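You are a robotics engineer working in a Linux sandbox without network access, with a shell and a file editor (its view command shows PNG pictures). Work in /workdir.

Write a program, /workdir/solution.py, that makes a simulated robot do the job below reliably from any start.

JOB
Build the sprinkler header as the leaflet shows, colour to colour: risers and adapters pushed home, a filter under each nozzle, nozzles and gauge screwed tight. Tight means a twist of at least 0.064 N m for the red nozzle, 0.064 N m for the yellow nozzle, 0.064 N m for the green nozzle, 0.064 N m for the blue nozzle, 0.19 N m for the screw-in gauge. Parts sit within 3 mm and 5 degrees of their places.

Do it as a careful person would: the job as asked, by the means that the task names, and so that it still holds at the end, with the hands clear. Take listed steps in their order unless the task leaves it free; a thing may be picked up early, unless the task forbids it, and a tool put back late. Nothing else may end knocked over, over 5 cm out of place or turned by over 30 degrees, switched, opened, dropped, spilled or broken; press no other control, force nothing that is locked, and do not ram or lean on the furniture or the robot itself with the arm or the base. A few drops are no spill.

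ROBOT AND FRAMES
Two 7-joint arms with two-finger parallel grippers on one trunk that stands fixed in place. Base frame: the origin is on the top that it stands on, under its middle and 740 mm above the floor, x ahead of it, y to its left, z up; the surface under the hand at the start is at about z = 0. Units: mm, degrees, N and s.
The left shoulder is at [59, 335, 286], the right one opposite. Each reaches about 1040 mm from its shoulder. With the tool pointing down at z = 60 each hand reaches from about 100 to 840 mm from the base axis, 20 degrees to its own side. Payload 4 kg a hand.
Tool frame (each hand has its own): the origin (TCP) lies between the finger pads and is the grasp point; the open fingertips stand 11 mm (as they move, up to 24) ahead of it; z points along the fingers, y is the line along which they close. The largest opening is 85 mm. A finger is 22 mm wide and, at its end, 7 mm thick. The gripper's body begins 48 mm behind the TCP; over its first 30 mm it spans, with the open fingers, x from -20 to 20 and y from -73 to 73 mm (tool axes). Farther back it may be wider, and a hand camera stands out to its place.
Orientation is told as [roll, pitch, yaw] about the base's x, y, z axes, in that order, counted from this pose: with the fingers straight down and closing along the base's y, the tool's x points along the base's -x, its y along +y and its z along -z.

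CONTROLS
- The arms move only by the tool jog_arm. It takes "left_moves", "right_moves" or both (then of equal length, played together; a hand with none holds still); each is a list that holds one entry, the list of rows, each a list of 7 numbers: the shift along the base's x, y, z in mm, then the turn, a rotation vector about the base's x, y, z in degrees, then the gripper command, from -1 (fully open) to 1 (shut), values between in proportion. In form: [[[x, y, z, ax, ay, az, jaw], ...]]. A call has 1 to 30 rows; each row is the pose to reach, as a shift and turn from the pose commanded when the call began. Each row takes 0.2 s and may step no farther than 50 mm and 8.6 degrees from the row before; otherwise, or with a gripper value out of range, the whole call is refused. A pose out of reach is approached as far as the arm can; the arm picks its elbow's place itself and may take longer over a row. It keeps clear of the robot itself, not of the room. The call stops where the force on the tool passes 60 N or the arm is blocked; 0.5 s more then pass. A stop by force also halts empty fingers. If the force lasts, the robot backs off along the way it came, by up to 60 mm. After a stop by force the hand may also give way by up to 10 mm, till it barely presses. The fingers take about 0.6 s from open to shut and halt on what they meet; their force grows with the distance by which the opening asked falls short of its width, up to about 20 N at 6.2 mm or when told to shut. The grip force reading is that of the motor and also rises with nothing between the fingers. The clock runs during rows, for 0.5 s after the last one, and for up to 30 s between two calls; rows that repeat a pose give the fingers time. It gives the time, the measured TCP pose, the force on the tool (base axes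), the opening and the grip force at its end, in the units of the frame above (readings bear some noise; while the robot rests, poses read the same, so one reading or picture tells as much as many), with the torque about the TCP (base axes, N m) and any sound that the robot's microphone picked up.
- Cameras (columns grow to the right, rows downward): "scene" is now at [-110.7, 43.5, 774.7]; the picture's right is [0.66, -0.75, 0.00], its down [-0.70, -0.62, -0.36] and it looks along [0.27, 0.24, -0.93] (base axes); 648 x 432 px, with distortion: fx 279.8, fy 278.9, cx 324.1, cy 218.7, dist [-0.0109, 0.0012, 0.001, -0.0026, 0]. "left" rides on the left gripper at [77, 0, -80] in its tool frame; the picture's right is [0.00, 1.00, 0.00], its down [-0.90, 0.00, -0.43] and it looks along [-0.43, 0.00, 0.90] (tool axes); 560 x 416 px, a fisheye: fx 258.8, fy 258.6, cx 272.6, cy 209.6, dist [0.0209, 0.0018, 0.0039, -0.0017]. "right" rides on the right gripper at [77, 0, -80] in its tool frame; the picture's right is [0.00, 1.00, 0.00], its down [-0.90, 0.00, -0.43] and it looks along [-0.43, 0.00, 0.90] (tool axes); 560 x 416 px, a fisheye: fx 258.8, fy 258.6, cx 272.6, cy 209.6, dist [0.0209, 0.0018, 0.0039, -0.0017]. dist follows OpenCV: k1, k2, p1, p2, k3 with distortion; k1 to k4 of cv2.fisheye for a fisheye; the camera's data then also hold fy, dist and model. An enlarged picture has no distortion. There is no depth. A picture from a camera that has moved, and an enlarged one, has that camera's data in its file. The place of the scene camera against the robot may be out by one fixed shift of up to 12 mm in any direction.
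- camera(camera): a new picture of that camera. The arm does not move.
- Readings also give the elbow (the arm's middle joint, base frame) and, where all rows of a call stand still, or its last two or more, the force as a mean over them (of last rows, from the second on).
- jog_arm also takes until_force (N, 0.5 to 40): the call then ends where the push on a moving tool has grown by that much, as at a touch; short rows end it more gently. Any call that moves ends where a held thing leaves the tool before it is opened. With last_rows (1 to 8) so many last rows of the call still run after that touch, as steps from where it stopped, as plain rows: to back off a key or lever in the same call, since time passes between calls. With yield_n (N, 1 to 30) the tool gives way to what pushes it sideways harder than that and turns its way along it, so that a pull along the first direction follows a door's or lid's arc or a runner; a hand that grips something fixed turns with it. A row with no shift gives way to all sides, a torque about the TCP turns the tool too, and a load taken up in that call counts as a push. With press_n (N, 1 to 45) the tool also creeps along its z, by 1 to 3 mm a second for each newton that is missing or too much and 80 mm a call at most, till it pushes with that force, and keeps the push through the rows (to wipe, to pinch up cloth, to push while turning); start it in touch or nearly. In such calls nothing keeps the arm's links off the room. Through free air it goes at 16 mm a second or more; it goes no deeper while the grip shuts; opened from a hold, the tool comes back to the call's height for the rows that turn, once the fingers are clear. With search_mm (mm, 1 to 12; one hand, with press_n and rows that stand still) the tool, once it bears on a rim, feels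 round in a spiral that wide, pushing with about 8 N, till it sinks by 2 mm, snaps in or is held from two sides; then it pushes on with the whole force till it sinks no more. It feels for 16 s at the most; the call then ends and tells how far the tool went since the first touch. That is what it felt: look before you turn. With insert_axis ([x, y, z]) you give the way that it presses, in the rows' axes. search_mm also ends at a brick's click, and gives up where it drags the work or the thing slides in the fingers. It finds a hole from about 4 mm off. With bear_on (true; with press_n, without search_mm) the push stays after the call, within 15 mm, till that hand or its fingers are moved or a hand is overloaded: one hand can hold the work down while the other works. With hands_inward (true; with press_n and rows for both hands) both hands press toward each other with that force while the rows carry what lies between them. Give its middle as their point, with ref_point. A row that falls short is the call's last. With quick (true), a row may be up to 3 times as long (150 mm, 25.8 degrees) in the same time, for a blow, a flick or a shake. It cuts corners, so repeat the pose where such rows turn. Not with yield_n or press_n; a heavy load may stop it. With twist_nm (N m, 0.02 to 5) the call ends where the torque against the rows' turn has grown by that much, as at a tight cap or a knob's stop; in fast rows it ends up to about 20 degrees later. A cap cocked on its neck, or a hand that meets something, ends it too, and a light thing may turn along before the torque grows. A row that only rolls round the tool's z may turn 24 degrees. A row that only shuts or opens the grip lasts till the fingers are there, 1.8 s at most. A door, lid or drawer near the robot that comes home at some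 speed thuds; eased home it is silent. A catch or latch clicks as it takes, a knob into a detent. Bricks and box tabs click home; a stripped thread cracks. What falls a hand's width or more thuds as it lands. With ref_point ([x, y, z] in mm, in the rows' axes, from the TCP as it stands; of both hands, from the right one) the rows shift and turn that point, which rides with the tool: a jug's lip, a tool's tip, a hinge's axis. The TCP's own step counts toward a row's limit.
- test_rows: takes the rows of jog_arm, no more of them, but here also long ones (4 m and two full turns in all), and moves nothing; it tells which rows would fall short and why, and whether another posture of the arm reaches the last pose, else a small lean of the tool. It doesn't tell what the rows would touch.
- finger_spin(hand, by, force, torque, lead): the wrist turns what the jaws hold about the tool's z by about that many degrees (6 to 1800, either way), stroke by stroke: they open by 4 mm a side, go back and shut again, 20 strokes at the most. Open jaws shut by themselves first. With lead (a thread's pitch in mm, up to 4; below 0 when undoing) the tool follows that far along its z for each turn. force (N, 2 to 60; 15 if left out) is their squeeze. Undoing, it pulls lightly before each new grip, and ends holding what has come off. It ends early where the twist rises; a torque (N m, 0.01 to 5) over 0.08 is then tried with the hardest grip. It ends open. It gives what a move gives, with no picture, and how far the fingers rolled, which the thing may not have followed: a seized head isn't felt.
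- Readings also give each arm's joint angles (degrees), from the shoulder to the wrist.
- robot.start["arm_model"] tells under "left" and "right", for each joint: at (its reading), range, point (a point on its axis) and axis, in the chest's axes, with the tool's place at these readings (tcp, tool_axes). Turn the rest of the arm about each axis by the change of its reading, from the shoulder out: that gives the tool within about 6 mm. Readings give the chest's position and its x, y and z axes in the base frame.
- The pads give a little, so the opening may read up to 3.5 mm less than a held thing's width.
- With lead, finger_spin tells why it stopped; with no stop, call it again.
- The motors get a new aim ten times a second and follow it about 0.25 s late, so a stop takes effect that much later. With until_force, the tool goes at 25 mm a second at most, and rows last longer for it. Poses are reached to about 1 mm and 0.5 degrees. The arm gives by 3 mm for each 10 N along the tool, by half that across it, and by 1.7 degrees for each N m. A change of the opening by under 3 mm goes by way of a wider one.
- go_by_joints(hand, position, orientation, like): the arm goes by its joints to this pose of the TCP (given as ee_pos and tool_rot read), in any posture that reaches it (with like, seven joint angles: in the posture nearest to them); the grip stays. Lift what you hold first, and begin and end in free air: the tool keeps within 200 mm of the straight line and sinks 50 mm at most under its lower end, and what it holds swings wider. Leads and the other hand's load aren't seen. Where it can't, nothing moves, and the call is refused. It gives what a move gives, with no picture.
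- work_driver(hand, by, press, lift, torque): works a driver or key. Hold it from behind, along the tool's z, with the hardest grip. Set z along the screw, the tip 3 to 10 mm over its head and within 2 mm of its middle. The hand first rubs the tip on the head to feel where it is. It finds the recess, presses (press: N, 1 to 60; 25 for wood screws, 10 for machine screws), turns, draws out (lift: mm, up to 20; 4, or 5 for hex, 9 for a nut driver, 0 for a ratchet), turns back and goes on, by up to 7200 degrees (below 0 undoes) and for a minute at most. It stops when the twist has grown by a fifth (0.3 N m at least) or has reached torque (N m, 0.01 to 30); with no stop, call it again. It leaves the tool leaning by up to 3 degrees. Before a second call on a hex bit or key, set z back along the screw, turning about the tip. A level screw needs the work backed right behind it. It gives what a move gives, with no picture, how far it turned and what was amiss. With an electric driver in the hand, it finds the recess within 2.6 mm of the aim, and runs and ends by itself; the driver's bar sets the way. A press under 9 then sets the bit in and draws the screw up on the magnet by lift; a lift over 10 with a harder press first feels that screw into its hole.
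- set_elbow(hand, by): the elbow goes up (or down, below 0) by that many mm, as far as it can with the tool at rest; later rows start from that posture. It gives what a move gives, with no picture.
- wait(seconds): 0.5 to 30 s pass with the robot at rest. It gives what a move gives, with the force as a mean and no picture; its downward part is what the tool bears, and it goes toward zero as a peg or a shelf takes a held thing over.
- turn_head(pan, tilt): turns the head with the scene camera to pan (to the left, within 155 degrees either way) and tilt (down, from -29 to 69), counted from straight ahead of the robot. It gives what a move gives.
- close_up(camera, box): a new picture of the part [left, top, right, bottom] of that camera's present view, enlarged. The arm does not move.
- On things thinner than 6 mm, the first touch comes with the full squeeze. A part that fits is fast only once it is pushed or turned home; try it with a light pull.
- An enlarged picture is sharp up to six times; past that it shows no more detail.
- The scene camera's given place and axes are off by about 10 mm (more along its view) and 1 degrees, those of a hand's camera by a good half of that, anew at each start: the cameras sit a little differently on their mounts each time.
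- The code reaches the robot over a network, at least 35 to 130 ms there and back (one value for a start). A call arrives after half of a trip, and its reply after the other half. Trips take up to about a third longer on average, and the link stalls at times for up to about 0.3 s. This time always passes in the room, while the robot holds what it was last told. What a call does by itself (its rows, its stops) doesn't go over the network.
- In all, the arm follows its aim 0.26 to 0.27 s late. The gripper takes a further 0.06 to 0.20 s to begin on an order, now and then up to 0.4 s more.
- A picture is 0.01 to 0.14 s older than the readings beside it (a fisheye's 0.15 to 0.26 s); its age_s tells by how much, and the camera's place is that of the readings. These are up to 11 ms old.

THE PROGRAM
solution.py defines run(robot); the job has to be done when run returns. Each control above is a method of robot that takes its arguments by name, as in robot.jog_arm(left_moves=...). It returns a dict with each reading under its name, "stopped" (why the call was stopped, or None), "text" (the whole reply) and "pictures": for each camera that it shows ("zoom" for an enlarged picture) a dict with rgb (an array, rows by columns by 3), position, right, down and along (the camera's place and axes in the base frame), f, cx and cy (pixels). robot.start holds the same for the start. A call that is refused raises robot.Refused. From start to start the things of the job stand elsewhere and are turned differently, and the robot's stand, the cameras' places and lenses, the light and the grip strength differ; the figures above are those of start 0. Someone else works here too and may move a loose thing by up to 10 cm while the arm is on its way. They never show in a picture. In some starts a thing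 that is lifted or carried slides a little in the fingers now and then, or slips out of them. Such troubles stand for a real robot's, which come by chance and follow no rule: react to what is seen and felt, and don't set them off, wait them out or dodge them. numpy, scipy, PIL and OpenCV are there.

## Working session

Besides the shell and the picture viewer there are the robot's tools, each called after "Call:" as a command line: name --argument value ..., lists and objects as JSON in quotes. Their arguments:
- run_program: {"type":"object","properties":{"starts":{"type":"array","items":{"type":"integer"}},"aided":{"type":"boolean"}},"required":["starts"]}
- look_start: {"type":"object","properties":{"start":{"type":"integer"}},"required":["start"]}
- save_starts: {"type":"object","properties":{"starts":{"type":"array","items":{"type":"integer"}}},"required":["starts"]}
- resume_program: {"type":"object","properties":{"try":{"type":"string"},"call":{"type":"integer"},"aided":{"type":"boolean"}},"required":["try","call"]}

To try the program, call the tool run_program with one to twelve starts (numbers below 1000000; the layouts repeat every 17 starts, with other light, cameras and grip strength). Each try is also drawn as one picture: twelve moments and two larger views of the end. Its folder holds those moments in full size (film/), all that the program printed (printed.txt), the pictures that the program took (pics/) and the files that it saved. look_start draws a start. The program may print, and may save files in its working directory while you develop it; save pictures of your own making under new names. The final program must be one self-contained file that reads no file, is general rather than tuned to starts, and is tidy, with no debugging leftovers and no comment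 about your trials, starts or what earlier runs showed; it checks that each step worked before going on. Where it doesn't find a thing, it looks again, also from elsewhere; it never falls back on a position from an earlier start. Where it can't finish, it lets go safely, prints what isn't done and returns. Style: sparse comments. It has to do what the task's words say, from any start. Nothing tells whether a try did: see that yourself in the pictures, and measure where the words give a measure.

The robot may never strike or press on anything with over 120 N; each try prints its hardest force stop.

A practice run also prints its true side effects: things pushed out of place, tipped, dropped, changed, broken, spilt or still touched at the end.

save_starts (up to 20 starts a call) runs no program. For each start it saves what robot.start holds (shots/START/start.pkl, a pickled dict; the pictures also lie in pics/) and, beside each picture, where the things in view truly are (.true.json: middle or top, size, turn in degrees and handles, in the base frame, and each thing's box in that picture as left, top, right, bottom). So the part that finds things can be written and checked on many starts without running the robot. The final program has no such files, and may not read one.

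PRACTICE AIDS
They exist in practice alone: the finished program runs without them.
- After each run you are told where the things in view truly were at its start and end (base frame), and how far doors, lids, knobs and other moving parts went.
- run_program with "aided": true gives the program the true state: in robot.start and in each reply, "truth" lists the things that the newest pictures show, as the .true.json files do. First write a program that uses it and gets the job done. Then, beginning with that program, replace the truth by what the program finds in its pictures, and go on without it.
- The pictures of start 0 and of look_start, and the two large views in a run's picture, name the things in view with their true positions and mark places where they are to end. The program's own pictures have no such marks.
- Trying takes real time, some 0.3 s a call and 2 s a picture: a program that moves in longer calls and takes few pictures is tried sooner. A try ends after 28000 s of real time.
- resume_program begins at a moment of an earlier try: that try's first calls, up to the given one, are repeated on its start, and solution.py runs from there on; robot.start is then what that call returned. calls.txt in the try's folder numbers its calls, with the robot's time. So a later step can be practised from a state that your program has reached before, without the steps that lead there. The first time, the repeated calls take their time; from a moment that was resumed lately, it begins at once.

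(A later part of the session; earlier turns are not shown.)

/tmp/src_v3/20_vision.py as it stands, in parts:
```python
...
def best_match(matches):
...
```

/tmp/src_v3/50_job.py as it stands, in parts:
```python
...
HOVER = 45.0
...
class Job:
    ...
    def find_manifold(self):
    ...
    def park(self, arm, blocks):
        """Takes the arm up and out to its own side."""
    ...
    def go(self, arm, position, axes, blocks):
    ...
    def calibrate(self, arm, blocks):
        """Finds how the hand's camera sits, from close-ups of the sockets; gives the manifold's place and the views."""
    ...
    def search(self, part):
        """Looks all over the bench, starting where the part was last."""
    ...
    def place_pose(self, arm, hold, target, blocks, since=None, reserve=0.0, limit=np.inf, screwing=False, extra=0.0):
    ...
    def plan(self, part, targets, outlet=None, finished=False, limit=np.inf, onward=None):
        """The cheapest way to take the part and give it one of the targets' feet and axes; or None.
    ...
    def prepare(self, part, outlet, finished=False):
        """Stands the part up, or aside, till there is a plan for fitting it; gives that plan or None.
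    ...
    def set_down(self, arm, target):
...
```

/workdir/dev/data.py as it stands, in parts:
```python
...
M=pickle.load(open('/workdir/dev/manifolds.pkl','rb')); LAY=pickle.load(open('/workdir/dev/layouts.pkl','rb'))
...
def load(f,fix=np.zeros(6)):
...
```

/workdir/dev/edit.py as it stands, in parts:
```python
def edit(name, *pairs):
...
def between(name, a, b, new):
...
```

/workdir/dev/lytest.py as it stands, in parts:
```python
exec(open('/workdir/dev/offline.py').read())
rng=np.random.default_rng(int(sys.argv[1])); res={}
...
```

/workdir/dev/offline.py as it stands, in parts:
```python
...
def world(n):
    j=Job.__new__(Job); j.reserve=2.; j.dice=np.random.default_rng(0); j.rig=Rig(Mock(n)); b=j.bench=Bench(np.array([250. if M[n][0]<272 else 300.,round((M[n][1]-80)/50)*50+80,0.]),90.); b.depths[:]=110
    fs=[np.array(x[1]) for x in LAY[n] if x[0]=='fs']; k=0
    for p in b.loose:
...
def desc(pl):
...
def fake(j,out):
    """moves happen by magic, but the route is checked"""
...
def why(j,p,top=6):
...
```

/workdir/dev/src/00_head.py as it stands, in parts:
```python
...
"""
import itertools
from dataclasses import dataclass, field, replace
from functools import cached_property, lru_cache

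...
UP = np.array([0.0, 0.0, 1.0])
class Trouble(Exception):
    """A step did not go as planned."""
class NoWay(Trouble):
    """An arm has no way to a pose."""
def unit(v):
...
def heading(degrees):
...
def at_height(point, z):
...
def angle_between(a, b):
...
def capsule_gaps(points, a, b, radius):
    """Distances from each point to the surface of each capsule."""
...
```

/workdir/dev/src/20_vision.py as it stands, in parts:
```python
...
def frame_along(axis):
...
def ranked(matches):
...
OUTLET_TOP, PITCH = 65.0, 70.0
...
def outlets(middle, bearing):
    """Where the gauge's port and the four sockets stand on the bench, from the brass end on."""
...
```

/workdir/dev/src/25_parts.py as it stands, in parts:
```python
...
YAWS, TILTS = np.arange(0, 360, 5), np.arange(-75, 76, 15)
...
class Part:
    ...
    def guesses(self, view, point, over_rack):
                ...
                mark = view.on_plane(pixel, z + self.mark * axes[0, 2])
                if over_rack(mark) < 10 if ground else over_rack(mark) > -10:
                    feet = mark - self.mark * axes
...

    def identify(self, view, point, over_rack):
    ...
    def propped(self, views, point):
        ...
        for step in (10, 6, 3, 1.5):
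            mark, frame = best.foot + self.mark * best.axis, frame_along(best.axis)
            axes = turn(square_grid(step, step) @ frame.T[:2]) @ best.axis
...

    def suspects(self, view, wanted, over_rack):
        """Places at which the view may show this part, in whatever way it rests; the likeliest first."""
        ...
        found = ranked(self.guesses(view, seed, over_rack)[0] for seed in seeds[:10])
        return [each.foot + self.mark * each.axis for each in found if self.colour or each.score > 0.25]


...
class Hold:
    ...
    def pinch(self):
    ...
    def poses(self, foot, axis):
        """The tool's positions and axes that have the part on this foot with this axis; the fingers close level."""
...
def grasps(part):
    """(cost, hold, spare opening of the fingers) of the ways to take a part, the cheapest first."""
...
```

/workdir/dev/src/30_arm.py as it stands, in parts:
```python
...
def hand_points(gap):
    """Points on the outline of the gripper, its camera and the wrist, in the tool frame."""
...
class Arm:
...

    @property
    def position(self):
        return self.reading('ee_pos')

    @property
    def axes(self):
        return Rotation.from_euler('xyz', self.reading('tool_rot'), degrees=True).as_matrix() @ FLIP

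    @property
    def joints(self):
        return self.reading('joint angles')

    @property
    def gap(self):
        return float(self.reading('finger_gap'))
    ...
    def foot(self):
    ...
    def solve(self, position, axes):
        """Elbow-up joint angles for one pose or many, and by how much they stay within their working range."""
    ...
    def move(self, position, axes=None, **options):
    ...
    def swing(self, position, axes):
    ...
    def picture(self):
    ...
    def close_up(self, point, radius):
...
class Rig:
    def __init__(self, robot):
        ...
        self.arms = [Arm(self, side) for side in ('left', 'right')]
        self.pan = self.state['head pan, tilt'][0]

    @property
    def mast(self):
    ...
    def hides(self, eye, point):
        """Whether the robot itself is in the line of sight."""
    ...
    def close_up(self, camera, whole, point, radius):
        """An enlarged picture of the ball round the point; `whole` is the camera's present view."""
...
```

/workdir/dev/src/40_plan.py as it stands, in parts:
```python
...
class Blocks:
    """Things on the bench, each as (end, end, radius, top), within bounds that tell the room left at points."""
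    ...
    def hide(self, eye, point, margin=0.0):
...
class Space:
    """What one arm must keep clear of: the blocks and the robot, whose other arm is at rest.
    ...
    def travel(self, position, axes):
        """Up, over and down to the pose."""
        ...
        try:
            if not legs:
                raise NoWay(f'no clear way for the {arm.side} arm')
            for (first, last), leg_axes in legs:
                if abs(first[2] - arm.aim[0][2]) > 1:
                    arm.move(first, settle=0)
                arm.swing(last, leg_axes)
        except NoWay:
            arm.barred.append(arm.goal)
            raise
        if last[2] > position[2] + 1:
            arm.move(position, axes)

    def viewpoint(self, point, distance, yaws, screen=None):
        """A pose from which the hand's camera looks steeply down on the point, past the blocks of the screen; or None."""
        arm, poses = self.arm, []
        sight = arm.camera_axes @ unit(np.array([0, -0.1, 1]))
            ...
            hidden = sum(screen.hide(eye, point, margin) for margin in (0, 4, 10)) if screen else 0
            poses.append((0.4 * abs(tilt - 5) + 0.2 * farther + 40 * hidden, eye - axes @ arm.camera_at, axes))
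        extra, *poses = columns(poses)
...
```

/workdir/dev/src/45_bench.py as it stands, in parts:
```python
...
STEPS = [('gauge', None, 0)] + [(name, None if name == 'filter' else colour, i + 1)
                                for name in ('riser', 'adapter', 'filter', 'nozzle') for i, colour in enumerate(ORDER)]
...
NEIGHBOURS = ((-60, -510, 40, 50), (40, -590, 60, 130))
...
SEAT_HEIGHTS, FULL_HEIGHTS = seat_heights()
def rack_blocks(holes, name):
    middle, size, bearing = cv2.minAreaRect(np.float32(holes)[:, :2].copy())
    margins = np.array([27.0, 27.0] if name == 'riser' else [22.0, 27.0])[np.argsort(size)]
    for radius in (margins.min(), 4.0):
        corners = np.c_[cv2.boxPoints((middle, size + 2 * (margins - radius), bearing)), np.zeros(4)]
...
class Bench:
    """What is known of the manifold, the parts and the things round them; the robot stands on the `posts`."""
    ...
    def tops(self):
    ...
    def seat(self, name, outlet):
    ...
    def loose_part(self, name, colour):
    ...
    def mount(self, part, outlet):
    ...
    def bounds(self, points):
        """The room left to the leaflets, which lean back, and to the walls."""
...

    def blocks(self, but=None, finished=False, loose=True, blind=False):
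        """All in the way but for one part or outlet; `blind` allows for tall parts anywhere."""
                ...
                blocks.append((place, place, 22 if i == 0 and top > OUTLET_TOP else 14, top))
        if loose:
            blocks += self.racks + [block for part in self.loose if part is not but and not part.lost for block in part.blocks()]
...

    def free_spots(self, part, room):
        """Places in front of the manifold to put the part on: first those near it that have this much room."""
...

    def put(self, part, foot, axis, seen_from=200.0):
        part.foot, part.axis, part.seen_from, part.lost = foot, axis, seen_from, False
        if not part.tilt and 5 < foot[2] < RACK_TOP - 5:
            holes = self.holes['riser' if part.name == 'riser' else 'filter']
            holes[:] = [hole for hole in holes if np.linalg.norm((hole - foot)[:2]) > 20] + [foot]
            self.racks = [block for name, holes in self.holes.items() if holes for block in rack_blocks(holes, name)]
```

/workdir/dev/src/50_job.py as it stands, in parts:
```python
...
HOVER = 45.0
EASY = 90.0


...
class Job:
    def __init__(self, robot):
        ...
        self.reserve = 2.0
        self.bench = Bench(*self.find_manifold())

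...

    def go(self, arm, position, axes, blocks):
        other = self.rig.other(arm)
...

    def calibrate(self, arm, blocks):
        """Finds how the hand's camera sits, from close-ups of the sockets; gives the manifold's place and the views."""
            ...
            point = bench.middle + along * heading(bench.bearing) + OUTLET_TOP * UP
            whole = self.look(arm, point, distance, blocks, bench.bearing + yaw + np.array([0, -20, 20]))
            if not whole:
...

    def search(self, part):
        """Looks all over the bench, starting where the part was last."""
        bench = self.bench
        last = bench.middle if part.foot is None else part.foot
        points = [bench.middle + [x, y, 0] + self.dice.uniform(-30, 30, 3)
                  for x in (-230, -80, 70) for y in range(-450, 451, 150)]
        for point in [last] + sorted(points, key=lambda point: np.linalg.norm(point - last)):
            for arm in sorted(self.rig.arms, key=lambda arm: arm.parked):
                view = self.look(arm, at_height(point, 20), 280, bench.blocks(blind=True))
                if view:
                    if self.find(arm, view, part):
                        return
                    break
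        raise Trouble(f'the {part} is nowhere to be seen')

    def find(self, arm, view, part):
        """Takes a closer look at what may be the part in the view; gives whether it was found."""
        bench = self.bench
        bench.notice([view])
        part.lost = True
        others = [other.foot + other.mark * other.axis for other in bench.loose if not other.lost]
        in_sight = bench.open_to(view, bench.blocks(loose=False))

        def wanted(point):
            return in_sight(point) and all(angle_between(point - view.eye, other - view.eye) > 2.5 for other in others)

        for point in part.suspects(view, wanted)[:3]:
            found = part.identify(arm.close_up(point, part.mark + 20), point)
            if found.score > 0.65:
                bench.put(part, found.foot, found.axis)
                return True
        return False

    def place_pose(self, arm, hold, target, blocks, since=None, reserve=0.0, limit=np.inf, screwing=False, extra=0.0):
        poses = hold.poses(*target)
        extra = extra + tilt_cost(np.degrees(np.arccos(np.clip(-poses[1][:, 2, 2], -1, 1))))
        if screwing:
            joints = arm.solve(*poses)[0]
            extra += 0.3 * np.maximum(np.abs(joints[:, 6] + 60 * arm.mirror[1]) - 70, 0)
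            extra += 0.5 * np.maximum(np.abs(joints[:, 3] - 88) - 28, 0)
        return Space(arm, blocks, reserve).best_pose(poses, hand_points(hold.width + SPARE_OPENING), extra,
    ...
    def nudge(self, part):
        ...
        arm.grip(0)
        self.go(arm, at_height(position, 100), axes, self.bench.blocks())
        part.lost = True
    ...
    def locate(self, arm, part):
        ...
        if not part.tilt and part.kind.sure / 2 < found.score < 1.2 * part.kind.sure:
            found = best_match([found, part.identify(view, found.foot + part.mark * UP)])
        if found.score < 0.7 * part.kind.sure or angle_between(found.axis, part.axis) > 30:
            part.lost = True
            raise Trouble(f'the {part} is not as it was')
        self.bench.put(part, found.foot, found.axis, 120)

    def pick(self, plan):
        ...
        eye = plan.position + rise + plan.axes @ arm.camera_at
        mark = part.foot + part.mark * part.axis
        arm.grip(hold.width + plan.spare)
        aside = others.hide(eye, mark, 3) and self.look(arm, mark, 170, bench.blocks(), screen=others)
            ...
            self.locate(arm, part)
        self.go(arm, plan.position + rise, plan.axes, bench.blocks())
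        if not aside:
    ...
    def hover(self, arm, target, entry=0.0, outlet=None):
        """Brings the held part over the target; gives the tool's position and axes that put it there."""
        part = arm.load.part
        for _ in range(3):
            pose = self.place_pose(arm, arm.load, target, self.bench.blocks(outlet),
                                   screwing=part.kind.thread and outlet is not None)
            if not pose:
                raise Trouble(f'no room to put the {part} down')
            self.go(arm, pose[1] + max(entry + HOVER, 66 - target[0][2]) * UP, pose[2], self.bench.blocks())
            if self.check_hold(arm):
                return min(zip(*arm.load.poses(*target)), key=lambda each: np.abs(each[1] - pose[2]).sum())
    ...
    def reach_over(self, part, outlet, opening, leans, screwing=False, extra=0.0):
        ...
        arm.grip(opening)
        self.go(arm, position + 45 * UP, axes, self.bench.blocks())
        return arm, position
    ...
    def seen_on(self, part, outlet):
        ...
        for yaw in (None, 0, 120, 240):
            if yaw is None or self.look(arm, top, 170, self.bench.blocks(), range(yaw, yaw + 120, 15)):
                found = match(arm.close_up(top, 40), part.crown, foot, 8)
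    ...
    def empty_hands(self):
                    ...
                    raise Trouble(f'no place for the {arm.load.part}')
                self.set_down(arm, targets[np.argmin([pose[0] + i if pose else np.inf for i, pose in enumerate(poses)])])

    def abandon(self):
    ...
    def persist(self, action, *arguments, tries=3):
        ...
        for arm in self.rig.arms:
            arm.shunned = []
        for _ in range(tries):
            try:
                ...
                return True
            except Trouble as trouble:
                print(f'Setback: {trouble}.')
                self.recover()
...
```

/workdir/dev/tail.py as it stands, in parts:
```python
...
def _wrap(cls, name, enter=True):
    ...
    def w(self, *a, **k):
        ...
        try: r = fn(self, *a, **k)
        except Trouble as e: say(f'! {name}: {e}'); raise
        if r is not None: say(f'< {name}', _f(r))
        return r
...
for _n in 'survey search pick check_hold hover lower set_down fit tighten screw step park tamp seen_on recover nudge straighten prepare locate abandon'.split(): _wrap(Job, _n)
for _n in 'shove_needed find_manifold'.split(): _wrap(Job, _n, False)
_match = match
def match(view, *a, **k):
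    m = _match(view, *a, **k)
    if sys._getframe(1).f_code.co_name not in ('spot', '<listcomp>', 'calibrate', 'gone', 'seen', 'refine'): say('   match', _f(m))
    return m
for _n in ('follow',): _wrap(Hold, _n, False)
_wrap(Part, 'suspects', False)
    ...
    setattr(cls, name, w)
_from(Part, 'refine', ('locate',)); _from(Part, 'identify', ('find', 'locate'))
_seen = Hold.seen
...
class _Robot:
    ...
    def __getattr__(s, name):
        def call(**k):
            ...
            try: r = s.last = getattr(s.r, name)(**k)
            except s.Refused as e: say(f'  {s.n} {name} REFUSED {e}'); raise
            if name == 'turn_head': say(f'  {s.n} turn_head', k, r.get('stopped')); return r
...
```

```bash
cd /workdir; cat > /tmp/e2.py <<'E'
exec(open('/workdir/dev/edit.py').read())
edit('25_parts.py',("if over_rack(mark) < 10 if ground else over_rack(mark) > -10:","if not ground or over_rack(mark) < 10:"),
('''    @property
    def tilt(self):''','''    def mark_of(self, pose):
        return pose.foot + self.mark * pose.axis

    @property
    def tilt(self):'''),
("mark, frame = best.foot + self.mark * best.axis, frame_along(best.axis)","mark, frame = self.mark_of(best), frame_along(best.axis)"),
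("[each.foot + self.mark * each.axis for each in found if","[self.mark_of(each) for each in found if"))
edit('40_plan.py',
('''        try:
            if not legs:
                raise NoWay(f'no clear way for the {arm.side} arm')
            for (first, last), leg_axes in legs:
                if abs(first[2] - arm.aim[0][2]) > 1:
                    arm.move(first, settle=0)
                arm.swing(last, leg_axes)
        except NoWay:
            arm.barred.append(arm.goal)
            raise
''','''        if not legs:
            raise NoWay(f'no clear way for the {arm.side} arm')
        for (first, last), leg_axes in legs:
            if abs(first[2] - arm.aim[0][2]) > 1:
                arm.move(first, settle=0)
            arm.swing(last, leg_axes)
'''),
('''    def viewpoint(self, point, distance, yaws, screen=None):
        """A pose from which the hand's camera looks steeply down on the point, past the blocks of the screen; or None."""
''','''    def viewpoint(self, point, distance, yaws=YAWS[::3], screen=None, unlike=None):
        """A pose from which the hand's camera looks steeply down on the point; or None.

        It looks past the blocks of the `screen`, and from another side than the view that it is to be `unlike`.
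        """
'''),
('''            poses.append((0.4 * abs(tilt - 5) + 0.2 * farther + 40 * hidden, eye''','''            alike = max(40 - angle_between(eye - point, unlike.eye - point), 0) if unlike else 0
            poses.append((0.4 * abs(tilt - 5) + 0.2 * farther + 40 * hidden + 5 * alike, eye'''))
between('45_bench.py',"    def put(self, part, foot, axis, seen_from=200.0):",None,'''    def put(self, part, foot, axis, seen_from=200.0):
        if part.foot is None and foot[2] == part.kind.racked > 0:
            self.holes['riser' if part.name == 'riser' else 'filter'].append(foot)
            self.racks = [block for name, holes in self.holes.items() if holes for block in rack_blocks(holes, name)]
        part.foot, part.axis, part.seen_from, part.lost = foot, axis, seen_from, False


''')
edit('45_bench.py',("if part.foot is None and foot[2] == part.kind.racked > 0:","if part.foot is None and part.kind.racked and abs(foot[2] - part.kind.racked) < 0.1:"),
('''    middle, size, bearing = cv2.minAreaRect(np.float32(holes)[:, :2].copy())
''','''    middle, size, bearing = cv2.minAreaRect(
        np.float32([hole[:2] for hole in holes if np.median(np.linalg.norm(holes - hole, axis=1)) < 110] or [holes[0][:2]]))
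'''),
('''    def free_spots(self''','''    def likenesses(self, part):
        """The known things that may be mistaken for the part."""
        others = [other for other in sum(self.stacks, self.loose) if not other.lost and part.colour in (None, other.colour)]
        blocks = [block for other in others for block in other.blocks()]
        return Blocks(blocks + self.neighbours + ([] if part.colour else self.manifold(self.tops)), self.bounds)

    def free_spots(self'''))
between('45_bench.py',"    def blocks(self, but=None","        if loose:",'''    @property
    def neighbours(self):
        return [(self.middle + [x, y, 0], self.middle + [x, -900, 0], *size) for x, y, *size in NEIGHBOURS]

    def manifold(self, tops, but=None):
        along, places = heading(self.bearing), outlets(self.middle, self.bearing)
        return [(self.middle - 182 * along, self.middle + 214 * along, 17, 48)] + [
            (place, place, 22 if i == 0 and top > OUTLET_TOP else 14, top)
            for i, (place, top) in enumerate(zip(places, tops)) if i != but]

    def blocks(self, but=None, finished=False, loose=True, blind=False):
        """All in the way but for one part or outlet; `blind` allows for tall parts anywhere."""
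        blocks = self.neighbours + self.manifold(FULL_HEIGHTS if finished else self.tops, but)
''')
edit('50_job.py',("Bench(*self.find_manifold())","Bench(*self.find_manifold(), self.rig.posts)"))
edit('30_arm.py',("        self.pan = self.state['head pan, tilt'][0]\n","        self.pan = self.state['head pan, tilt'][0]\n        self.posts = np.array([0 * UP] + [at_height(arm.shoulder, 0) for arm in self.arms])\n"))
between('50_job.py',"    def go(self, arm, position, axes, blocks):","    def calibrate(self",'''    def go(self, arm, position, axes, blocks, lift=0.0):
        other = self.rig.other(arm)
        if not other.parked:
            self.park(other, blocks)
        try:
            Space(arm, blocks).travel(position + lift * UP, axes)
        except NoWay:
            arm.barred.append(arm.solve(position, axes)[0])
            raise

    def go_best(self, arm, choose, blocks, lift=0.0):
        """Goes to the best pose on offer to which there is a way; gives that pose or None."""
        for _ in range(4):
            pose = choose()
            with suppress(NoWay):
                if pose:
                    self.go(arm, *pose[1:3], blocks, lift)
                return pose

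    def look(self, arm, point, distance, blocks, **wishes):
        if self.go_best(arm, lambda: Space(arm, blocks).viewpoint(point, distance, **wishes), blocks):
            return arm.picture()

''')
between('50_job.py',"    def search(self, part):","    def place_pose(self",'''    def search(self, part):
        """Looks all over the bench, starting where the part was last."""
        bench, decoys = self.bench, []
        last = bench.middle if part.foot is None else part.foot
        points = [bench.middle + [x, y, 0] + self.dice.uniform(-30, 30, 3)
                  for x in (-230, -80, 70) for y in range(-450, 601, 150)]
        for point in [last] + sorted(points, key=lambda point: np.linalg.norm(point - last)):
            for arm in sorted(self.rig.arms, key=lambda arm: arm.parked):
                view = self.look(arm, at_height(point, 20), 280, bench.blocks(blind=True))
                if view:
                    if self.find(arm, view, part, decoys):
                        return
                    break
        raise Trouble(f'the {part} is nowhere to be seen')

    def find(self, arm, view, part, decoys):
        """Takes a closer look at what may be the part in the view; gives whether it was found."""
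        bench, sightings = self.bench, []
        bench.notice([view])
        part.lost = True
        known = bench.likenesses(part)

        def wanted(point):
            return (bench.spans(point) and not known.hide(view.eye, point) and not self.rig.hides(view.eye, point)
                    and all(capsule_gaps(decoy[None], view.eye[None], point[None], 10.0) > 0 for decoy in decoys))

        for point in part.suspects(view, wanted, bench.over_rack)[:3]:
            near = arm.close_up(point, part.mark + 25)
            sightings.append((part.identify(near, point, bench.over_rack), near))
            if sightings[-1][0].score > CLEAR:
                break
        for found, near in sorted(sightings, key=lambda sighting: -sighting[0].score)[:2]:
            if (0.15 if part.colour else 0.4) < found.score <= CLEAR:
                found = self.second_look(arm, part, near, found)
                decoys.append(part.mark_of(found))
            if found.score > (0.55 if part.colour else 0.7) and known.gap(part.mark_of(found)[None]) > -5:
                bench.put(part, found.foot, found.axis)
                return True
        return False

    def second_look(self, arm, part, first, found):
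        """Checks a doubtful match from another side; the part may lean on something."""
        bench, mark = self.bench, part.mark_of(found)
        if not self.look(arm, mark + 15 * UP, 220, bench.blocks(blind=True), screen=bench.blocks(), unlike=first):
            return found
        second = arm.close_up(mark + 15 * UP, part.mark + 45)
        propped = part.propped([first, second], mark)
        resting = part.identify(second, part.mark_of(propped), bench.over_rack)
        agree = np.linalg.norm(part.mark_of(resting) - part.mark_of(propped)) < 6
        return resting if agree and resting.score > 0.8 * propped.score else propped

''')
edit('50_job.py',("EASY = 90.0\n","EASY = 90.0  # the cost of a plan that is not worth bettering\nCLEAR = 0.9  # the score of a match that needs no second look\n"),
("blocks, bench.bearing + yaw + np.array([0, -20, 20]))","blocks, yaws=bench.bearing + yaw + np.array([0, -20, 20]))"),
("self.bench.blocks(), range(yaw, yaw + 120, 15))","self.bench.blocks(), yaws=range(yaw, yaw + 120, 15))"),
("self.go(arm, at_height(position, 100), axes, self.bench.blocks())","self.go(arm, position, axes, self.bench.blocks(), 100 - position[2])"),
('''            found = best_match([found, part.identify(view, found.foot + part.mark * UP)])
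        if found.score < 0.7 * part.kind.sure or angle_between(found.axis, part.axis) > 30:
            part.lost = True
            raise Trouble(f'the {part} is not as it was')
''','''            found = ranked([found, part.identify(view, part.mark_of(found), self.bench.over_rack)])[0]
        if found.score < 0.65 * part.kind.sure or angle_between(found.axis, part.axis) > 30:
            part.lost = True
            raise Trouble(f'the {part} is not as it was')
'''),
("        mark = part.foot + part.mark * part.axis\n","        mark = part.mark_of(part)\n"),
("self.go(arm, plan.position + rise, plan.axes, bench.blocks())","self.go(arm, plan.position, plan.axes, bench.blocks(), rise[2])"),
('''            pose = self.place_pose(arm, arm.load, target, self.bench.blocks(outlet),
                                   screwing=part.kind.thread and outlet is not None)
            if not pose:
                raise Trouble(f'no room to put the {part} down')
            self.go(arm, pose[1] + max(entry + HOVER, 66 - target[0][2]) * UP, pose[2], self.bench.blocks())
''','''            pose = self.go_best(arm, lambda: self.place_pose(arm, arm.load, target, blocks, screwing=screwing),
                                self.bench.blocks(), max(entry + HOVER, 66 - target[0][2]))
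            if not pose:
                raise Trouble(f'no room to put the {part} down')
'''),
('''        part = arm.load.part
        for _ in range(3):
''','''        part, blocks = arm.load.part, self.bench.blocks(outlet)
        screwing = part.kind.thread and outlet is not None
        for _ in range(3):
'''),
("self.go(arm, position + 45 * UP, axes, self.bench.blocks())","self.go(arm, position, axes, self.bench.blocks(), HOVER)"),
('''                self.set_down(arm, targets[np.argmin([pose[0] + i if pose else np.inf for i, pose in enumerate(poses)])])
''','''                costs = [pose[0] + i + 80 * (i >= 15) if pose else np.inf for i, pose in enumerate(poses)]
                self.set_down(arm, targets[np.argmin(costs)])
'''),
("            arm.shunned = []\n","            arm.shunned, arm.barred = [], []\n"),
("            except Trouble as trouble:\n                print(f'Setback","            except (Trouble, ValueError, self.rig.robot.Refused) as trouble:\n                print(f'Setback"))
edit('00_head.py',("import itertools\n","import itertools\nfrom contextlib import suppress\n"))
E
python3 /tmp/e2.py; python3 - <<'E'
import re
p='/workdir/dev/offline.py'; s=open(p).read()
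s=s.replace("round((M[n][1]-80)/50)*50+80,0.]),90.)","80 if n==13 else round((M[n][1]-80)/50)*50+80,0.]),90.,j.rig.posts)")
open(p,'w').write(s)
p='/workdir/dev/tail.py'; s=open(p).read()
s=s.replace("'gone', 'seen', 'refine')","'gone', 'seen', 'refine', '<genexpr>', 'triangulate', 'guesses')").replace("_from(Part, 'identify', ('find', 'locate'))","_from(Part, 'identify', ('find', 'locate', 'second_look')); _from(Part, 'propped', ('second_look',))")
s=s.replace("say(f'  {s.n} {name} REFUSED {e}')","say(f'  {s.n} {name} REFUSED {e}', *[np.array(k[x]) for x in ('position', 'orientation', 'like') if x in k])")
s=s.replace("        except Trouble as e: say(f'! {name}: {e}'); raise","        except Trouble as e: say(f'! {name}: {e}'); raise\n        except ValueError: say('! ERROR', traceback.format_exc()); raise")
s=s.replace("'shove_needed find_manifold'","'shove_needed find_manifold'").replace("for _n in ('follow',)","_travel = Space.travel\ndef _tr(self, *a):\n    try: _travel(self, *a)\n    except NoWay as e: say('! travel', e, a[0], self.arm.goal); raise\nSpace.travel = _tr\nfor _n in ('follow',)")
open(p,'w').write(s)
E
grep -n best_match dev/src/*.py; cat > /tmp/c1.py <<'E'
exec(open('/workdir/dev/offline.py').read())
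def case(n,k,foot,ax,depth):
    j=world(n); b=j.bench; b.depths[:]=np.where(abs(b.strips)<300,depth,200)
    for name,col,o in STEPS[:k]:
        p=b.loose_part(name,col); b.loose.remove(p); b.mount(p,o); p.foot=b.seat(name,o)
    name,col,o=STEPS[k]; p=b.loose_part(name,col); p.foot=np.array(foot,float); p.axis=unit(np.array(ax,float))
    print(n,p,b.middle,depth); why(j,p,4); out=[]; fake(j,out); t=time.time(); pl=j.prepare(p,o); print(out,pl and desc(pl),time.time()-t)
for d in (110,):
    case(13,5,[293,186.2,13.3],[0,1,0],d)
    case(13,14,[372,410,12.1],[.62,.79,0],d)
    case(0,5,[327.5,414,13.3],[.07,-1,0],d)
    case(13,4,[288.1,90.6,10.6],[0.97, 0.26, 0.04],140)
E
OMP_NUM_THREADS=1 timeout 500 python3 /tmp/c1.py
```

```text
13 red adapter [250.  80.   0.] 110
{'bench': 1480, 'floor': 2656} 0 ok 0
[] None 23.63707208633423
13 yellow nozzle [250.  80.   0.] 110
{'bench': 980, 'floor': 2200, 'ik': 126} 126 ok 30
    l E 13 7.0 tilt 0 bench 7.9 ik 9 robot 130 [ -14   34    0  127    0   19 -128]
    l E 13 7.0 tilt 0 bench 7.9 ik 9 robot 130 [ -14   34    0  127    0   19 -128]
    l E 13 7.0 tilt 0 bench 7.9 ik 10 robot 130 [ -14   33    0  127    0   20 -128]
    l E 13 7.0 tilt 0 bench 7.9 ik 9 robot 130 [ -14   34    0  127    0   19 -128]
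['Nl[ 9. 12.]', 'Nl[ 9. 12.]', 'Nl[ 9. 12.]', 'Nl[ -9. -12.]', 'Nl[ 9. 12.]', 'Nl[ -9. -12.]'] None 252.8204550743103
0 red adapter [300. 230.   0.] 110
{'bench': 1392, 'floor': 2656, 'ik': 44} 44 ok 0
    l E 24 7.0 tilt 0 bench -1.1 ik 2 robot 130 [-12  32   0 136   0  12   8]
    l E 24 7.0 tilt 0 bench -1.1 ik 3 robot 130 [-12  31   0 136   0  13   8]
    l E 24 7.0 tilt 0 bench -1.1 ik 2 robot 130 [-12  32   0 136   0  12   8]
    l E 24 14.0 tilt 0 bench -1.5 ik 2 robot 130 [-12  32   0 136   0  12   8]
[] None 31.484835147857666
13 blue riser [250.  80.   0.] 140
{'bench': 220, 'floor': 336} 20 ok 12
    l 88 32 14.0 tilt 0 bench 4.9 ik 10 robot 130 [ 42  35   0 125   0  20 -57]
    r 88 32 14.0 tilt 0 bench 4.9 ik 29 robot 130 [ 59  46   0  95   0  39 -44]
    l 88 32 7.0 tilt 0 bench 4.9 ik 10 robot 130 [ 42  35   0 125   0  20 -57]
    r 88 32 7.0 tilt 0 bench 4.9 ik 29 robot 130 [ 59  46   0  95   0  39 -44]
['l+88(95)>L[ -90 -220]', 'l-73(133)>S[-230 -260]'] r-20(78) 9.08344316482544
```

```bash
cd /workdir; cat > /tmp/c2.py <<'E'
exec(open('/workdir/dev/offline.py').read())
def setup(n,k,foot,ax,depth=110):
    j=world(n); b=j.bench; b.depths[:]=np.where(abs(b.strips)<300,depth,200)
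    for name,col,o in STEPS[:k]:
        p=b.loose_part(name,col); b.loose.remove(p); b.mount(p,o); p.foot=b.seat(name,o)
    name,col,o=STEPS[k]; p=b.loose_part(name,col); p.foot=np.array(foot,float); p.axis=unit(np.array(ax,float))
    return j,b,p,o
if __name__=='__main__':
  j,b,p,o=setup(13,5,[293,186.2,13.3],[0,1,0])
  B=b.blocks(p)
  for c,h,sp in grasps(p):
    if h.endwise and sp<10 and abs(h.pinch[0])<5:
        P,A=h.poses(p.foot,p.axis)
        for x,a in zip(P,A):
            cl=x+hand_points(h.width+sp)@a.T
            if cl[:,2].min()>2:
                g=np.where(cl[:,2:]<B.tops+2,capsule_gaps(cl[:,:2],*B.outlines),99); i,k=np.unravel_index(g.argmin(),g.shape)
                print(h.pinch,x,round(angle_between(a[:,2],-UP)),round(g.min(),1),cl[i],B.outlines[0][k],B.outlines[2][k],B.tops[k],round(b.bounds(cl)))
  j,b,p,o=setup(13,14,[372,410,12.1],[.62,.79,0])
  print([ (s-b.middle)[:2] for s in b.free_spots(p,100)])
  t=time.time(); r=j.plan(p,b.beds_for(p)); print(r and (desc(r),r.target),time.time()-t)
  for T in b.beds_for(p)[:24:2]:
    p.foot,p.axis=T; t=time.time(); r=j.plan(p,[(at_height(p.middle,0),UP)]); print(T,r and desc(r),round(time.time()-t,1))
E
OMP_NUM_THREADS=1 timeout 500 python3 /tmp/c2.py | cut -c1-170
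```

```text
[ 0.  0. 13.] [293.  210.2  26.3] 0 -11.3 [293.  174.7   2.8] [294. 173.] 13.3 21.2 51
[ 0.  0. 13.] [293.  210.2  26.3] 0 -11.3 [293.  174.7   2.8] [294. 173.] 13.3 21.2 6
[ 0.  0. 16.] [288.86 210.2   28.75] 15 -15.5 [255.05 224.16  77.67] [250. 220.] 22.0 95.5 58
[ 0.  0. 16.] [293.  210.2  29.3] 0 -11.3 [293.  174.7   5.8] [294. 173.] 13.3 21.2 52
[ 0.  0. 16.] [297.14 210.2   28.75] 15 -11.3 [293.  174.7  13.3] [294. 173.] 13.3 21.2 23
[ 0.  0. 16.] [297.14 210.2   28.75] 15 -11.3 [293.  174.7  13.3] [294. 173.] 13.3 21.2 -24
[ 0.  0. 16.] [293.  210.2  29.3] 0 -11.3 [293.  174.7   5.8] [294. 173.] 13.3 21.2 7
[ 0.  0. 16.] [288.86 210.2   28.75] 15 -15.5 [255.05 224.16  77.67] [250. 220.] 22.0 95.5 42
[ 0.  0. 16.] [288.86 210.2   28.75] 15 -15.5 [255.05 224.16  77.67] [250. 220.] 22.0 95.5 58
[ 0.  0. 16.] [293.  210.2  29.3] 0 -11.3 [293.  174.7   5.8] [294. 173.] 13.3 21.2 52
[ 0.  0. 16.] [297.14 210.2   28.75] 15 -11.3 [293.  174.7  13.3] [294. 173.] 13.3 21.2 23
[ 0.  0. 16.] [297.14 210.2   28.75] 15 -11.3 [293.  174.7  13.3] [294. 173.] 13.3 21.2 -24
[ 0.  0. 16.] [293.  210.2  29.3] 0 -11.3 [293.  174.7   5.8] [294. 173.] 13.3 21.2 7
[ 0.  0. 16.] [288.86 210.2   28.75] 15 -15.5 [255.05 224.16  77.67] [250. 220.] 22.0 95.5 42
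[ 1.  0. 17.] [285.37 210.2   28.52] 30 -17.5 [251.59 224.16  73.69] [250. 220.] 22.0 95.5 58
[ 1.  0. 17.] [289.57 210.2   29.98] 15 -14.9 [255.75 224.16  78.9 ] [250. 220.] 22.0 95.5 57
[ 1.  0. 17.] [294.  210.2  30.3] 0 -11.6 [294.  174.7   6.8] [294. 173.] 13.3 21.2 51
[ 1.  0. 17.] [298.37 210.2   29.46] 15 -11.6 [294.22 174.7   14.01] [294. 173.] 13.3 21.2 22
[ 1.  0. 17.] [300.63 210.2   28.52] 30 -11.1 [292.63 174.7   14.67] [294. 173.] 13.3 21.2 -54
[ 1.  0. 17.] [296.43 210.2   29.98] 15 -10.9 [292.29 174.7   14.52] [294. 173.] 13.3 21.2 -22
[ 1.  0. 17.] [292.  210.2  30.3] 0 -10.7 [292.  174.7   6.8] [294. 173.] 13.3 21.2 8
[ 1.  0. 17.] [287.63 210.2   29.46] 15 -16.3 [253.82 224.16  78.38] [250. 220.] 22.0 95.5 43
[-1.  0. 17.] [287.63 210.2   29.46] 15 -16.3 [253.82 224.16  78.38] [250. 220.] 22.0 95.5 59
[-1.  0. 17.] [292.  210.2  30.3] 0 -10.7 [292.  174.7   6.8] [294. 173.] 13.3 21.2 53
[-1.  0. 17.] [296.43 210.2   29.98] 15 -10.9 [292.29 174.7   14.52] [294. 173.] 13.3 21.2 24
[-1.  0. 17.] [300.63 210.2   28.52] 30 -11.1 [292.63 174.7   14.67] [294. 173.] 13.3 21.2 -38
[-1.  0. 17.] [298.37 210.2   29.46] 15 -11.6 [294.22 174.7   14.01] [294. 173.] 13.3 21.2 -25
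[-1.  0. 17.] [294.  210.2  30.3] 0 -11.6 [294.  174.7   6.8] [294. 173.] 13.3 21.2 6
[-1.  0. 17.] [289.57 210.2   29.98] 15 -14.9 [255.75 224.16  78.9 ] [250. 220.] 22.0 95.5 41
[-1.  0. 17.] [285.37 210.2   28.52] 30 -17.5 [251.59 224.16  73.69] [250. 220.] 22.0 95.5 58
[ 4.  0. 16.] [284.51 210.2   27.44] 45 -17.8 [249.63 224.16  71.75] [250. 220.] 22.0 95.5 58
[ 4.  0. 16.] [288.46 210.2   29.16] 30 -17.8 [247.64 223.53  59.86] [250. 220.] 22.0 95.5 55
[ 4.  0. 16.] [292.72 210.2   29.79] 15 -16.0 [244.07 221.2   95.44] [250. 220.] 22.0 95.5 54
[ 4.  0. 16.] [297.  210.2  29.3] 0 -9.9 [297.  174.7   5.8] [294. 173.] 13.3 21.2 48
[ 4.  0. 16.] [301.   210.2   27.72] 15 -11.4 [294.92 174.7    5.02] [294. 173.] 13.3 21.2 19
[ 4.  0. 16.] [301.49 210.2   27.44] 45 -11.1 [292.65 174.7    3.05] [294. 173.] 13.3 21.2 -112
[ 4.  0. 16.] [297.54 210.2   29.16] 30 -11.2 [295.31 174.7    3.3 ] [294. 173.] 13.3 21.2 -51
[ 4.  0. 16.] [293.28 210.2   29.79] 15 -9.1 [297.82 174.7    4.24] [294. 173.] 13.3 21.2 -19
[ 4.  0. 16.] [289.  210.2  29.3] 0 -8.0 [289.  174.7   5.8] [294. 173.] 13.3 21.2 11
[ 4.  0. 16.] [285.   210.2   27.72] 15 -17.7 [251.18 224.16  76.64] [250. 220.] 22.0 95.5 45
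[-4.  0. 16.] [285.   210.2   27.72] 15 -17.7 [251.18 224.16  76.64] [250. 220.] 22.0 95.5 61
[-4.  0. 16.] [289.  210.2  29.3] 0 -8.0 [289.  174.7   5.8] [294. 173.] 13.3 21.2 56
[-4.  0. 16.] [293.28 210.2   29.79] 15 -9.1 [297.82 174.7    4.24] [294. 173.] 13.3 21.2 27
[-4.  0. 16.] [297.54 210.2   29.16] 30 -11.2 [295.31 174.7    3.3 ] [294. 173.] 13.3 21.2 -34
[-4.  0. 16.] [301.49 210.2   27.44] 45 -11.1 [292.65 174.7    3.05] [294. 173.] 13.3 21.2 -112
[-4.  0. 16.] [304.86 210.2   24.76] 60 -10.3 [296.5  174.7    7.24] [294. 173.] 13.3 21.2 -178
[-4.  0. 16.] [301.   210.2   27.72] 15 -11.4 [294.92 174.7    5.02] [294. 173.] 13.3 21.2 -28
[-4.  0. 16.] [297.  210.2  29.3] 0 -9.9 [297.  174.7   5.8] [294. 173.] 13.3 21.2 3
[-4.  0. 16.] [292.72 210.2   29.79] 15 -15.0 [243.56 222.7   97.37] [250. 220.] 22.0 95.5 38
[-4.  0. 16.] [288.46 210.2   29.16] 30 -17.8 [247.64 223.53  59.86] [250. 220.] 22.0 95.5 55
[-4.  0. 16.] [284.51 210.2   27.44] 45 -17.8 [249.63 224.16  71.75] [250. 220.] 22.0 95.5 58
[-4.  0. 16.] [281.14 210.2   24.76] 60 -18.4 [249.57 223.53  66.08] [250. 220.] 22.0 95.5 61
[-2.  0. 22.] [276.03 210.2   27.44] 45 -17.8 [250.57 224.16  81.18] [250. 220.] 22.0 95.5 66
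[-2.  0. 22.] [280.27 210.2   31.35] 30 -18.3 [250.99 223.53  68.72] [250. 220.] 22.0 95.5 64
[-2.  0. 22.] [285.37 210.2   34.03] 15 -17.6 [251.56 224.16  82.95] [250. 220.] 22.0 95.5 63
[-2.  0. 22.] [291.  210.2  35.3] 0 -9.9 [291.  174.7  11.8] [294. 173.] 13.3 21.2 56
[-2.  0. 22.] [296.76 210.2   35.07] 15 -11.1 [292.62 174.7   19.61] [294. 173.] 13.3 21.2 26
[-2.  0. 22.] [302.27 210.2   33.35] 30 -11.6 [294.27 174.7   19.5 ] [294. 173.] 13.3 21.2 -38
[-2.  0. 22.] [307.14 210.2   30.27] 45 -10.8 [295.83 174.7   18.96] [294. 173.] 13.3 21.2 -117
[-2.  0. 22.] [311.05 210.2   26.03] 60 -10.5 [296.2  174.7    4.76] [294. 173.] 13.3 21.2 -184
[-2.  0. 22.] [309.97 210.2   27.44] 45 -11.5 [293.35 174.7   10.83] [294. 173.] 13.3 21.2 -121
[-2.  0. 22.] [305.73 210.2   31.35] 30 -11.6 [293.98 174.7   11.  ] [294. 173.] 13.3 21.2 -58
[-2.  0. 22.] [300.63 210.2   34.03] 15 -11.5 [294.54 174.7   11.33] [294. 173.] 13.3 21.2 -25
[-2.  0. 22.] [295.  210.2  35.3] 0 -11.3 [295.  174.7  11.8] [294. 173.] 13.3 21.2 7
[-2.  0. 22.] [289.24 210.2   35.07] 15 -15.2 [255.43 224.16  83.98] [250. 220.] 22.0 95.5 43
[-2.  0. 22.] [283.73 210.2   33.35] 30 -17.8 [249.96 224.16  78.52] [250. 220.] 22.0 95.5 61
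[-2.  0. 22.] [278.86 210.2   30.27] 45 -18.5 [250.34 223.53  68.22] [250. 220.] 22.0 95.5 64
[-2.  0. 22.] [274.95 210.2   26.03] 60 -15.5 [248.5  157.49  48.23] [ 250. -102.] 17.0 48.0 68
[ 2.  0. 22.] [278.86 210.2   30.27] 45 -18.5 [250.34 223.53  68.22] [250. 220.] 22.0 95.5 64
[ 2.  0. 22.] [283.73 210.2   33.35] 30 -17.8 [249.96 224.16  78.52] [250. 220.] 22.0 95.5 61
[ 2.  0. 22.] [289.24 210.2   35.07] 15 -15.2 [255.43 224.16  83.98] [250. 220.] 22.0 95.5 59
[ 2.  0. 22.] [295.  210.2  35.3] 0 -11.3 [295.  174.7  11.8] [294. 173.] 13.3 21.2 52
[ 2.  0. 22.] [300.63 210.2   34.03] 15 -11.5 [294.54 174.7   11.33] [294. 173.] 13.3 21.2 21
[ 2.  0. 22.] [305.73 210.2   31.35] 30 -11.6 [293.98 174.7   11.  ] [294. 173.] 13.3 21.2 -42
[ 2.  0. 22.] [309.97 210.2   27.44] 45 -11.5 [293.35 174.7   10.83] [294. 173.] 13.3 21.2 -121
[ 2.  0. 22.] [307.14 210.2   30.27] 45 -10.8 [295.83 174.7   18.96] [294. 173.] 13.3 21.2 -117
[ 2.  0. 22.] [302.27 210.2   33.35] 30 -11.6 [294.27 174.7   19.5 ] [294. 173.] 13.3 21.2 -54
[ 2.  0. 22.] [296.76 210.2   35.07] 15 -11.1 [292.62 174.7   19.61] [294. 173.] 13.3 21.2 -21
[ 2.  0. 22.] [291.  210.2  35.3] 0 -9.9 [291.  174.7  11.8] [294. 173.] 13.3 21.2 11
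[ 2.  0. 22.] [285.37 210.2   34.03] 15 -17.6 [251.56 224.16  82.95] [250. 220.] 22.0 95.5 47
[ 2.  0. 22.] [280.27 210.2   31.35] 30 -18.3 [250.99 223.53  68.72] [250. 220.] 22.0 95.5 64
[ 2.  0. 22.] [276.03 210.2   27.44] 45 -17.8 [250.57 224.16  81.18] [250. 220.] 22.0 95.5 66
[ 3.  0. 15.] [292.02 210.2   28.57] 15 -15.3 [243.37 221.2   94.21] [250. 220.] 22.0 95.5 54
[ 3.  0. 15.] [296.  210.2  28.3] 0 -10.7 [296.  174.7   4.8] [294. 173.] 13.3 21.2 48
[ 3.  0. 15.] [293.98 210.2   28.57] 15 -8.8 [289.84 174.7   13.11] [294. 173.] 13.3 21.2 -20
[ 3.  0. 15.] [290.  210.2  28.3] 0 -9.0 [290.  174.7   4.8] [294. 173.] 13.3 21.2 10
[-3.  0. 13.] [290.  210.2  26.3] 0 -9.0 [290.  174.7   2.8] [294. 173.] 13.3 21.2 54
[-3.  0. 13.] [296.  210.2  26.3] 0 -10.7 [296.  174.7   2.8] [294. 173.] 13.3 21.2 3
[ 0.  0. 21.] [278.15 210.2   28.15] 45 -18.4 [249.63 223.53  66.1 ] [250. 220.] 22.0 95.5 64
[ 0.  0. 21.] [282.5  210.2   31.49] 30 -17.6 [248.73 224.16  76.65] [250. 220.] 22.0 95.5 62
[ 0.  0. 21.] [287.56 210.2   33.58] 15 -16.4 [253.75 224.16  82.5 ] [250. 220.] 22.0 95.5 61
[ 0.  0. 21.] [293.  210.2  34.3] 0 -11.3 [293.  174.7  10.8] [294. 173.] 13.3 21.2 53
[ 0.  0. 21.] [298.44 210.2   33.58] 15 -11.6 [294.29 174.7   18.13] [294. 173.] 13.3 21.2 24
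[ 0.  0. 21.] [303.5  210.2   31.49] 30 -11.0 [295.5  174.7   17.63] [294. 173.] 13.3 21.2 -39
[ 0.  0. 21.] [307.85 210.2   28.15] 45 -10.2 [296.54 174.7   16.84] [294. 173.] 13.3 21.2 -118
[ 0.  0. 21.] [311.19 210.2   23.8 ] 60 -10.5 [291.83 174.7   25.33] [294. 173.] 13.3 38.6 -184
[ 0.  0. 21.] [307.85 210.2   28.15] 45 -10.2 [296.54 174.7   16.84] [294. 173.] 13.3 21.2 -118
[ 0.  0. 21.] [303.5  210.2   31.49] 30 -11.0 [295.5  174.7   17.63] [294. 173.] 13.3 21.2 -56
[ 0.  0. 21.] [298.44 210.2   33.58] 15 -11.6 [294.29 174.7   18.13] [294. 173.] 13.3 21.2 -23
[ 0.  0. 21.] [293.  210.2  34.3] 0 -11.3 [293.  174.7  10.8] [294. 173.] 13.3 21.2 9
[ 0.  0. 21.] [287.56 210.2   33.58] 15 -16.4 [253.75 224.16  82.5 ] [250. 220.] 22.0 95.5 45
[ 0.  0. 21.] [282.5  210.2   31.49] 30 -17.6 [248.73 224.16  76.65] [250. 220.] 22.0 95.5 62
[ 0.  0. 21.] [278.15 210.2   28.15] 45 -18.4 [249.63 223.53  66.1 ] [250. 220.] 22.0 95.5 64
[ 0.  0. 21.] [274.81 210.2   23.8 ] 60 -15.4 [248.37 157.49  46.  ] [ 250. -102.] 17.0 48.0 67
[ 0.  0. 22.] [277.44 210.2   28.86] 45 -18.3 [248.92 223.53  66.8 ] [250. 220.] 22.0 95.5 65
[ 0.  0. 22.] [282.   210.2   32.35] 30 -17.5 [252.73 223.53  69.72] [250. 220.] 22.0 95.5 63
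[ 0.  0. 22.] [287.31 210.2   34.55] 15 -16.6 [253.49 224.16  83.47] [250. 220.] 22.0 95.5 61
[ 0.  0. 22.] [293.  210.2  35.3] 0 -11.3 [293.  174.7  11.8] [294. 173.] 13.3 21.2 54
[ 0.  0. 22.] [298.69 210.2   34.55] 15 -11.5 [294.55 174.7   19.1 ] [294. 173.] 13.3 21.2 24
[ 0.  0. 22.] [304.   210.2   32.35] 30 -10.9 [292.25 174.7   12.  ] [294. 173.] 13.3 21.2 -40
[ 0.  0. 22.] [308.56 210.2   28.86] 45 -10.6 [291.94 174.7   12.24] [294. 173.] 13.3 21.2 -119
[ 0.  0. 22.] [312.05 210.2   24.3 ] 60 -11.2 [292.7  174.7   25.83] [294. 173.] 13.3 38.6 -185
[ 0.  0. 22.] [308.56 210.2   28.86] 45 -10.6 [291.94 174.7   12.24] [294. 173.] 13.3 21.2 -119
[ 0.  0. 22.] [304.   210.2   32.35] 30 -10.9 [292.25 174.7   12.  ] [294. 173.] 13.3 21.2 -56
[ 0.  0. 22.] [298.69 210.2   34.55] 15 -11.5 [294.55 174.7   19.1 ] [294. 173.] 13.3 21.2 -23
[ 0.  0. 22.] [293.  210.2  35.3] 0 -11.3 [293.  174.7  11.8] [294. 173.] 13.3 21.2 9
[ 0.  0. 22.] [287.31 210.2   34.55] 15 -16.6 [253.49 224.16  83.47] [250. 220.] 22.0 95.5 45
[ 0.  0. 22.] [282.   210.2   32.35] 30 -17.5 [252.73 223.53  69.72] [250. 220.] 22.0 95.5 63
[ 0.  0. 22.] [277.44 210.2   28.86] 45 -18.3 [248.92 223.53  66.8 ] [250. 220.] 22.0 95.5 65
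[ 0.  0. 22.] [273.95 210.2   24.3 ] 60 -16.0 [251.03 165.38  30.6 ] [ 250. -102.] 17.0 48.0 68
[ 1.  0. 20.] [279.56 210.2   28.15] 45 -18.3 [251.04 223.53  66.1 ] [250. 220.] 22.0 95.5 63
[ 1.  0. 20.] [283.87 210.2   31.12] 30 -17.8 [250.09 224.16  76.28] [250. 220.] 22.0 95.5 61
[ 1.  0. 20.] [288.79 210.2   32.88] 15 -15.5 [254.98 224.16  81.79] [250. 220.] 22.0 95.5 59
[ 1.  0. 20.] [294.  210.2  33.3] 0 -11.6 [294.  174.7   9.8] [294. 173.] 13.3 21.2 52
[ 1.  0. 20.] [299.14 210.2   32.36] 15 -11.4 [293.06 174.7    9.66] [294. 173.] 13.3 21.2 22
[ 1.  0. 20.] [303.87 210.2   30.12] 30 -10.8 [295.87 174.7   16.26] [294. 173.] 13.3 21.2 -40
[ 1.  0. 20.] [307.85 210.2   26.74] 45 -10.2 [296.54 174.7   15.42] [294. 173.] 13.3 21.2 -119
[ 1.  0. 20.] [306.44 210.2   28.15] 45 -11.3 [295.12 174.7   16.84] [294. 173.] 13.3 21.2 -117
[ 1.  0. 20.] [302.13 210.2   31.12] 30 -11.6 [294.13 174.7   17.26] [294. 173.] 13.3 21.2 -55
[ 1.  0. 20.] [297.21 210.2   32.88] 15 -11.4 [293.07 174.7   17.42] [294. 173.] 13.3 21.2 -22
[ 1.  0. 20.] [292.  210.2  33.3] 0 -10.7 [292.  174.7   9.8] [294. 173.] 13.3 21.2 9
[ 1.  0. 20.] [286.86 210.2   32.36] 15 -16.8 [253.05 224.16  81.28] [250. 220.] 22.0 95.5 45
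[ 1.  0. 20.] [282.13 210.2   30.12] 30 -17.5 [248.36 224.16  75.28] [250. 220.] 22.0 95.5 62
[ 1.  0. 20.] [278.15 210.2   26.74] 45 -18.4 [249.63 223.53  64.68] [250. 220.] 22.0 95.5 64
[-1.  0. 22.] [276.74 210.2   28.15] 45 -18.0 [248.22 223.53  66.1 ] [250. 220.] 22.0 95.5 66
[-1.  0. 22.] [281.13 210.2   31.85] 30 -18.0 [251.86 223.53  69.22] [250. 220.] 22.0 95.5 64
[-1.  0. 22.] [286.34 210.2   34.29] 15 -17.1 [252.53 224.16  83.21] [250. 220.] 22.0 95.5 62
[-1.  0. 22.] [292.  210.2  35.3] 0 -10.7 [292.  174.7  11.8] [294. 173.] 13.3 21.2 55
[-1.  0. 22.] [297.73 210.2   34.81] 15 -11.6 [293.59 174.7   19.35] [294. 173.] 13.3 21.2 25
[-1.  0. 22.] [303.13 210.2   32.85] 30 -11.3 [295.13 174.7   19.  ] [294. 173.] 13.3 21.2 -39
[-1.  0. 22.] [307.85 210.2   29.56] 45 -10.2 [296.54 174.7   18.25] [294. 173.] 13.3 21.2 -118
[-1.  0. 22.] [311.55 210.2   25.17] 60 -10.8 [292.2  174.7   26.69] [294. 173.] 13.3 38.6 -184
[-1.  0. 22.] [309.26 210.2   28.15] 45 -11.1 [292.65 174.7   11.53] [294. 173.] 13.3 21.2 -120
[-1.  0. 22.] [304.87 210.2   31.85] 30 -11.4 [293.12 174.7   11.5 ] [294. 173.] 13.3 21.2 -57
[-1.  0. 22.] [299.66 210.2   34.29] 15 -11.5 [293.58 174.7   11.59] [294. 173.] 13.3 21.2 -24
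[-1.  0. 22.] [294.  210.2  35.3] 0 -11.6 [294.  174.7  11.8] [294. 173.] 13.3 21.2 8
[-1.  0. 22.] [288.27 210.2   34.81] 15 -15.9 [254.46 224.16  83.72] [250. 220.] 22.0 95.5 44
[-1.  0. 22.] [282.87 210.2   32.85] 30 -17.7 [249.09 224.16  78.02] [250. 220.] 22.0 95.5 62
[-1.  0. 22.] [278.15 210.2   29.56] 45 -18.4 [249.63 223.53  67.51] [250. 220.] 22.0 95.5 65
[-1.  0. 22.] [274.45 210.2   25.17] 60 -15.5 [251.53 165.38  31.47] [ 250. -102.] 17.0 48.0 68
[array([-70., 460.]), array([-150.,  460.]), array([-230.,  460.]), array([-110.,   60.]), array([-90., 400.]), array([ -90., -220.])]
('lE(135)', (array([167.35, 540.  ,  12.05]), array([1., 0., 0.]))) 1.8107006549835205
(array([167.35, 540.  ,  12.05]), array([1., 0., 0.])) None 0.4
(array([173.68, 529.04,  12.05]), array([0.5 , 0.87, 0.  ])) None 0.4
(array([186.32, 529.04,  12.05]), array([-0.5 ,  0.87,  0.  ])) None 0.5
(array([192.65, 540.  ,  12.05]), array([-1.,  0.,  0.])) None 0.4
(array([186.33, 550.96,  12.05]), array([-0.5 , -0.87,  0.  ])) None 0.3
(array([173.68, 550.96,  12.05]), array([ 0.5 , -0.87,  0.  ])) None 0.5
(array([ 87.35, 540.  ,  12.05]), array([1., 0., 0.])) None 0.9
(array([ 93.67, 529.04,  12.05]), array([0.5 , 0.87, 0.  ])) None 0.9
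(array([106.33, 529.04,  12.05]), array([-0.5 ,  0.87,  0.  ])) None 0.7
(array([112.65, 540.  ,  12.05]), array([-1.,  0.,  0.])) None 0.3
(array([106.33, 550.96,  12.05]), array([-0.5 , -0.87,  0.  ])) None 0.4
(array([ 93.67, 550.96,  12.05]), array([ 0.5 , -0.87,  0.  ])) None 0.5
```

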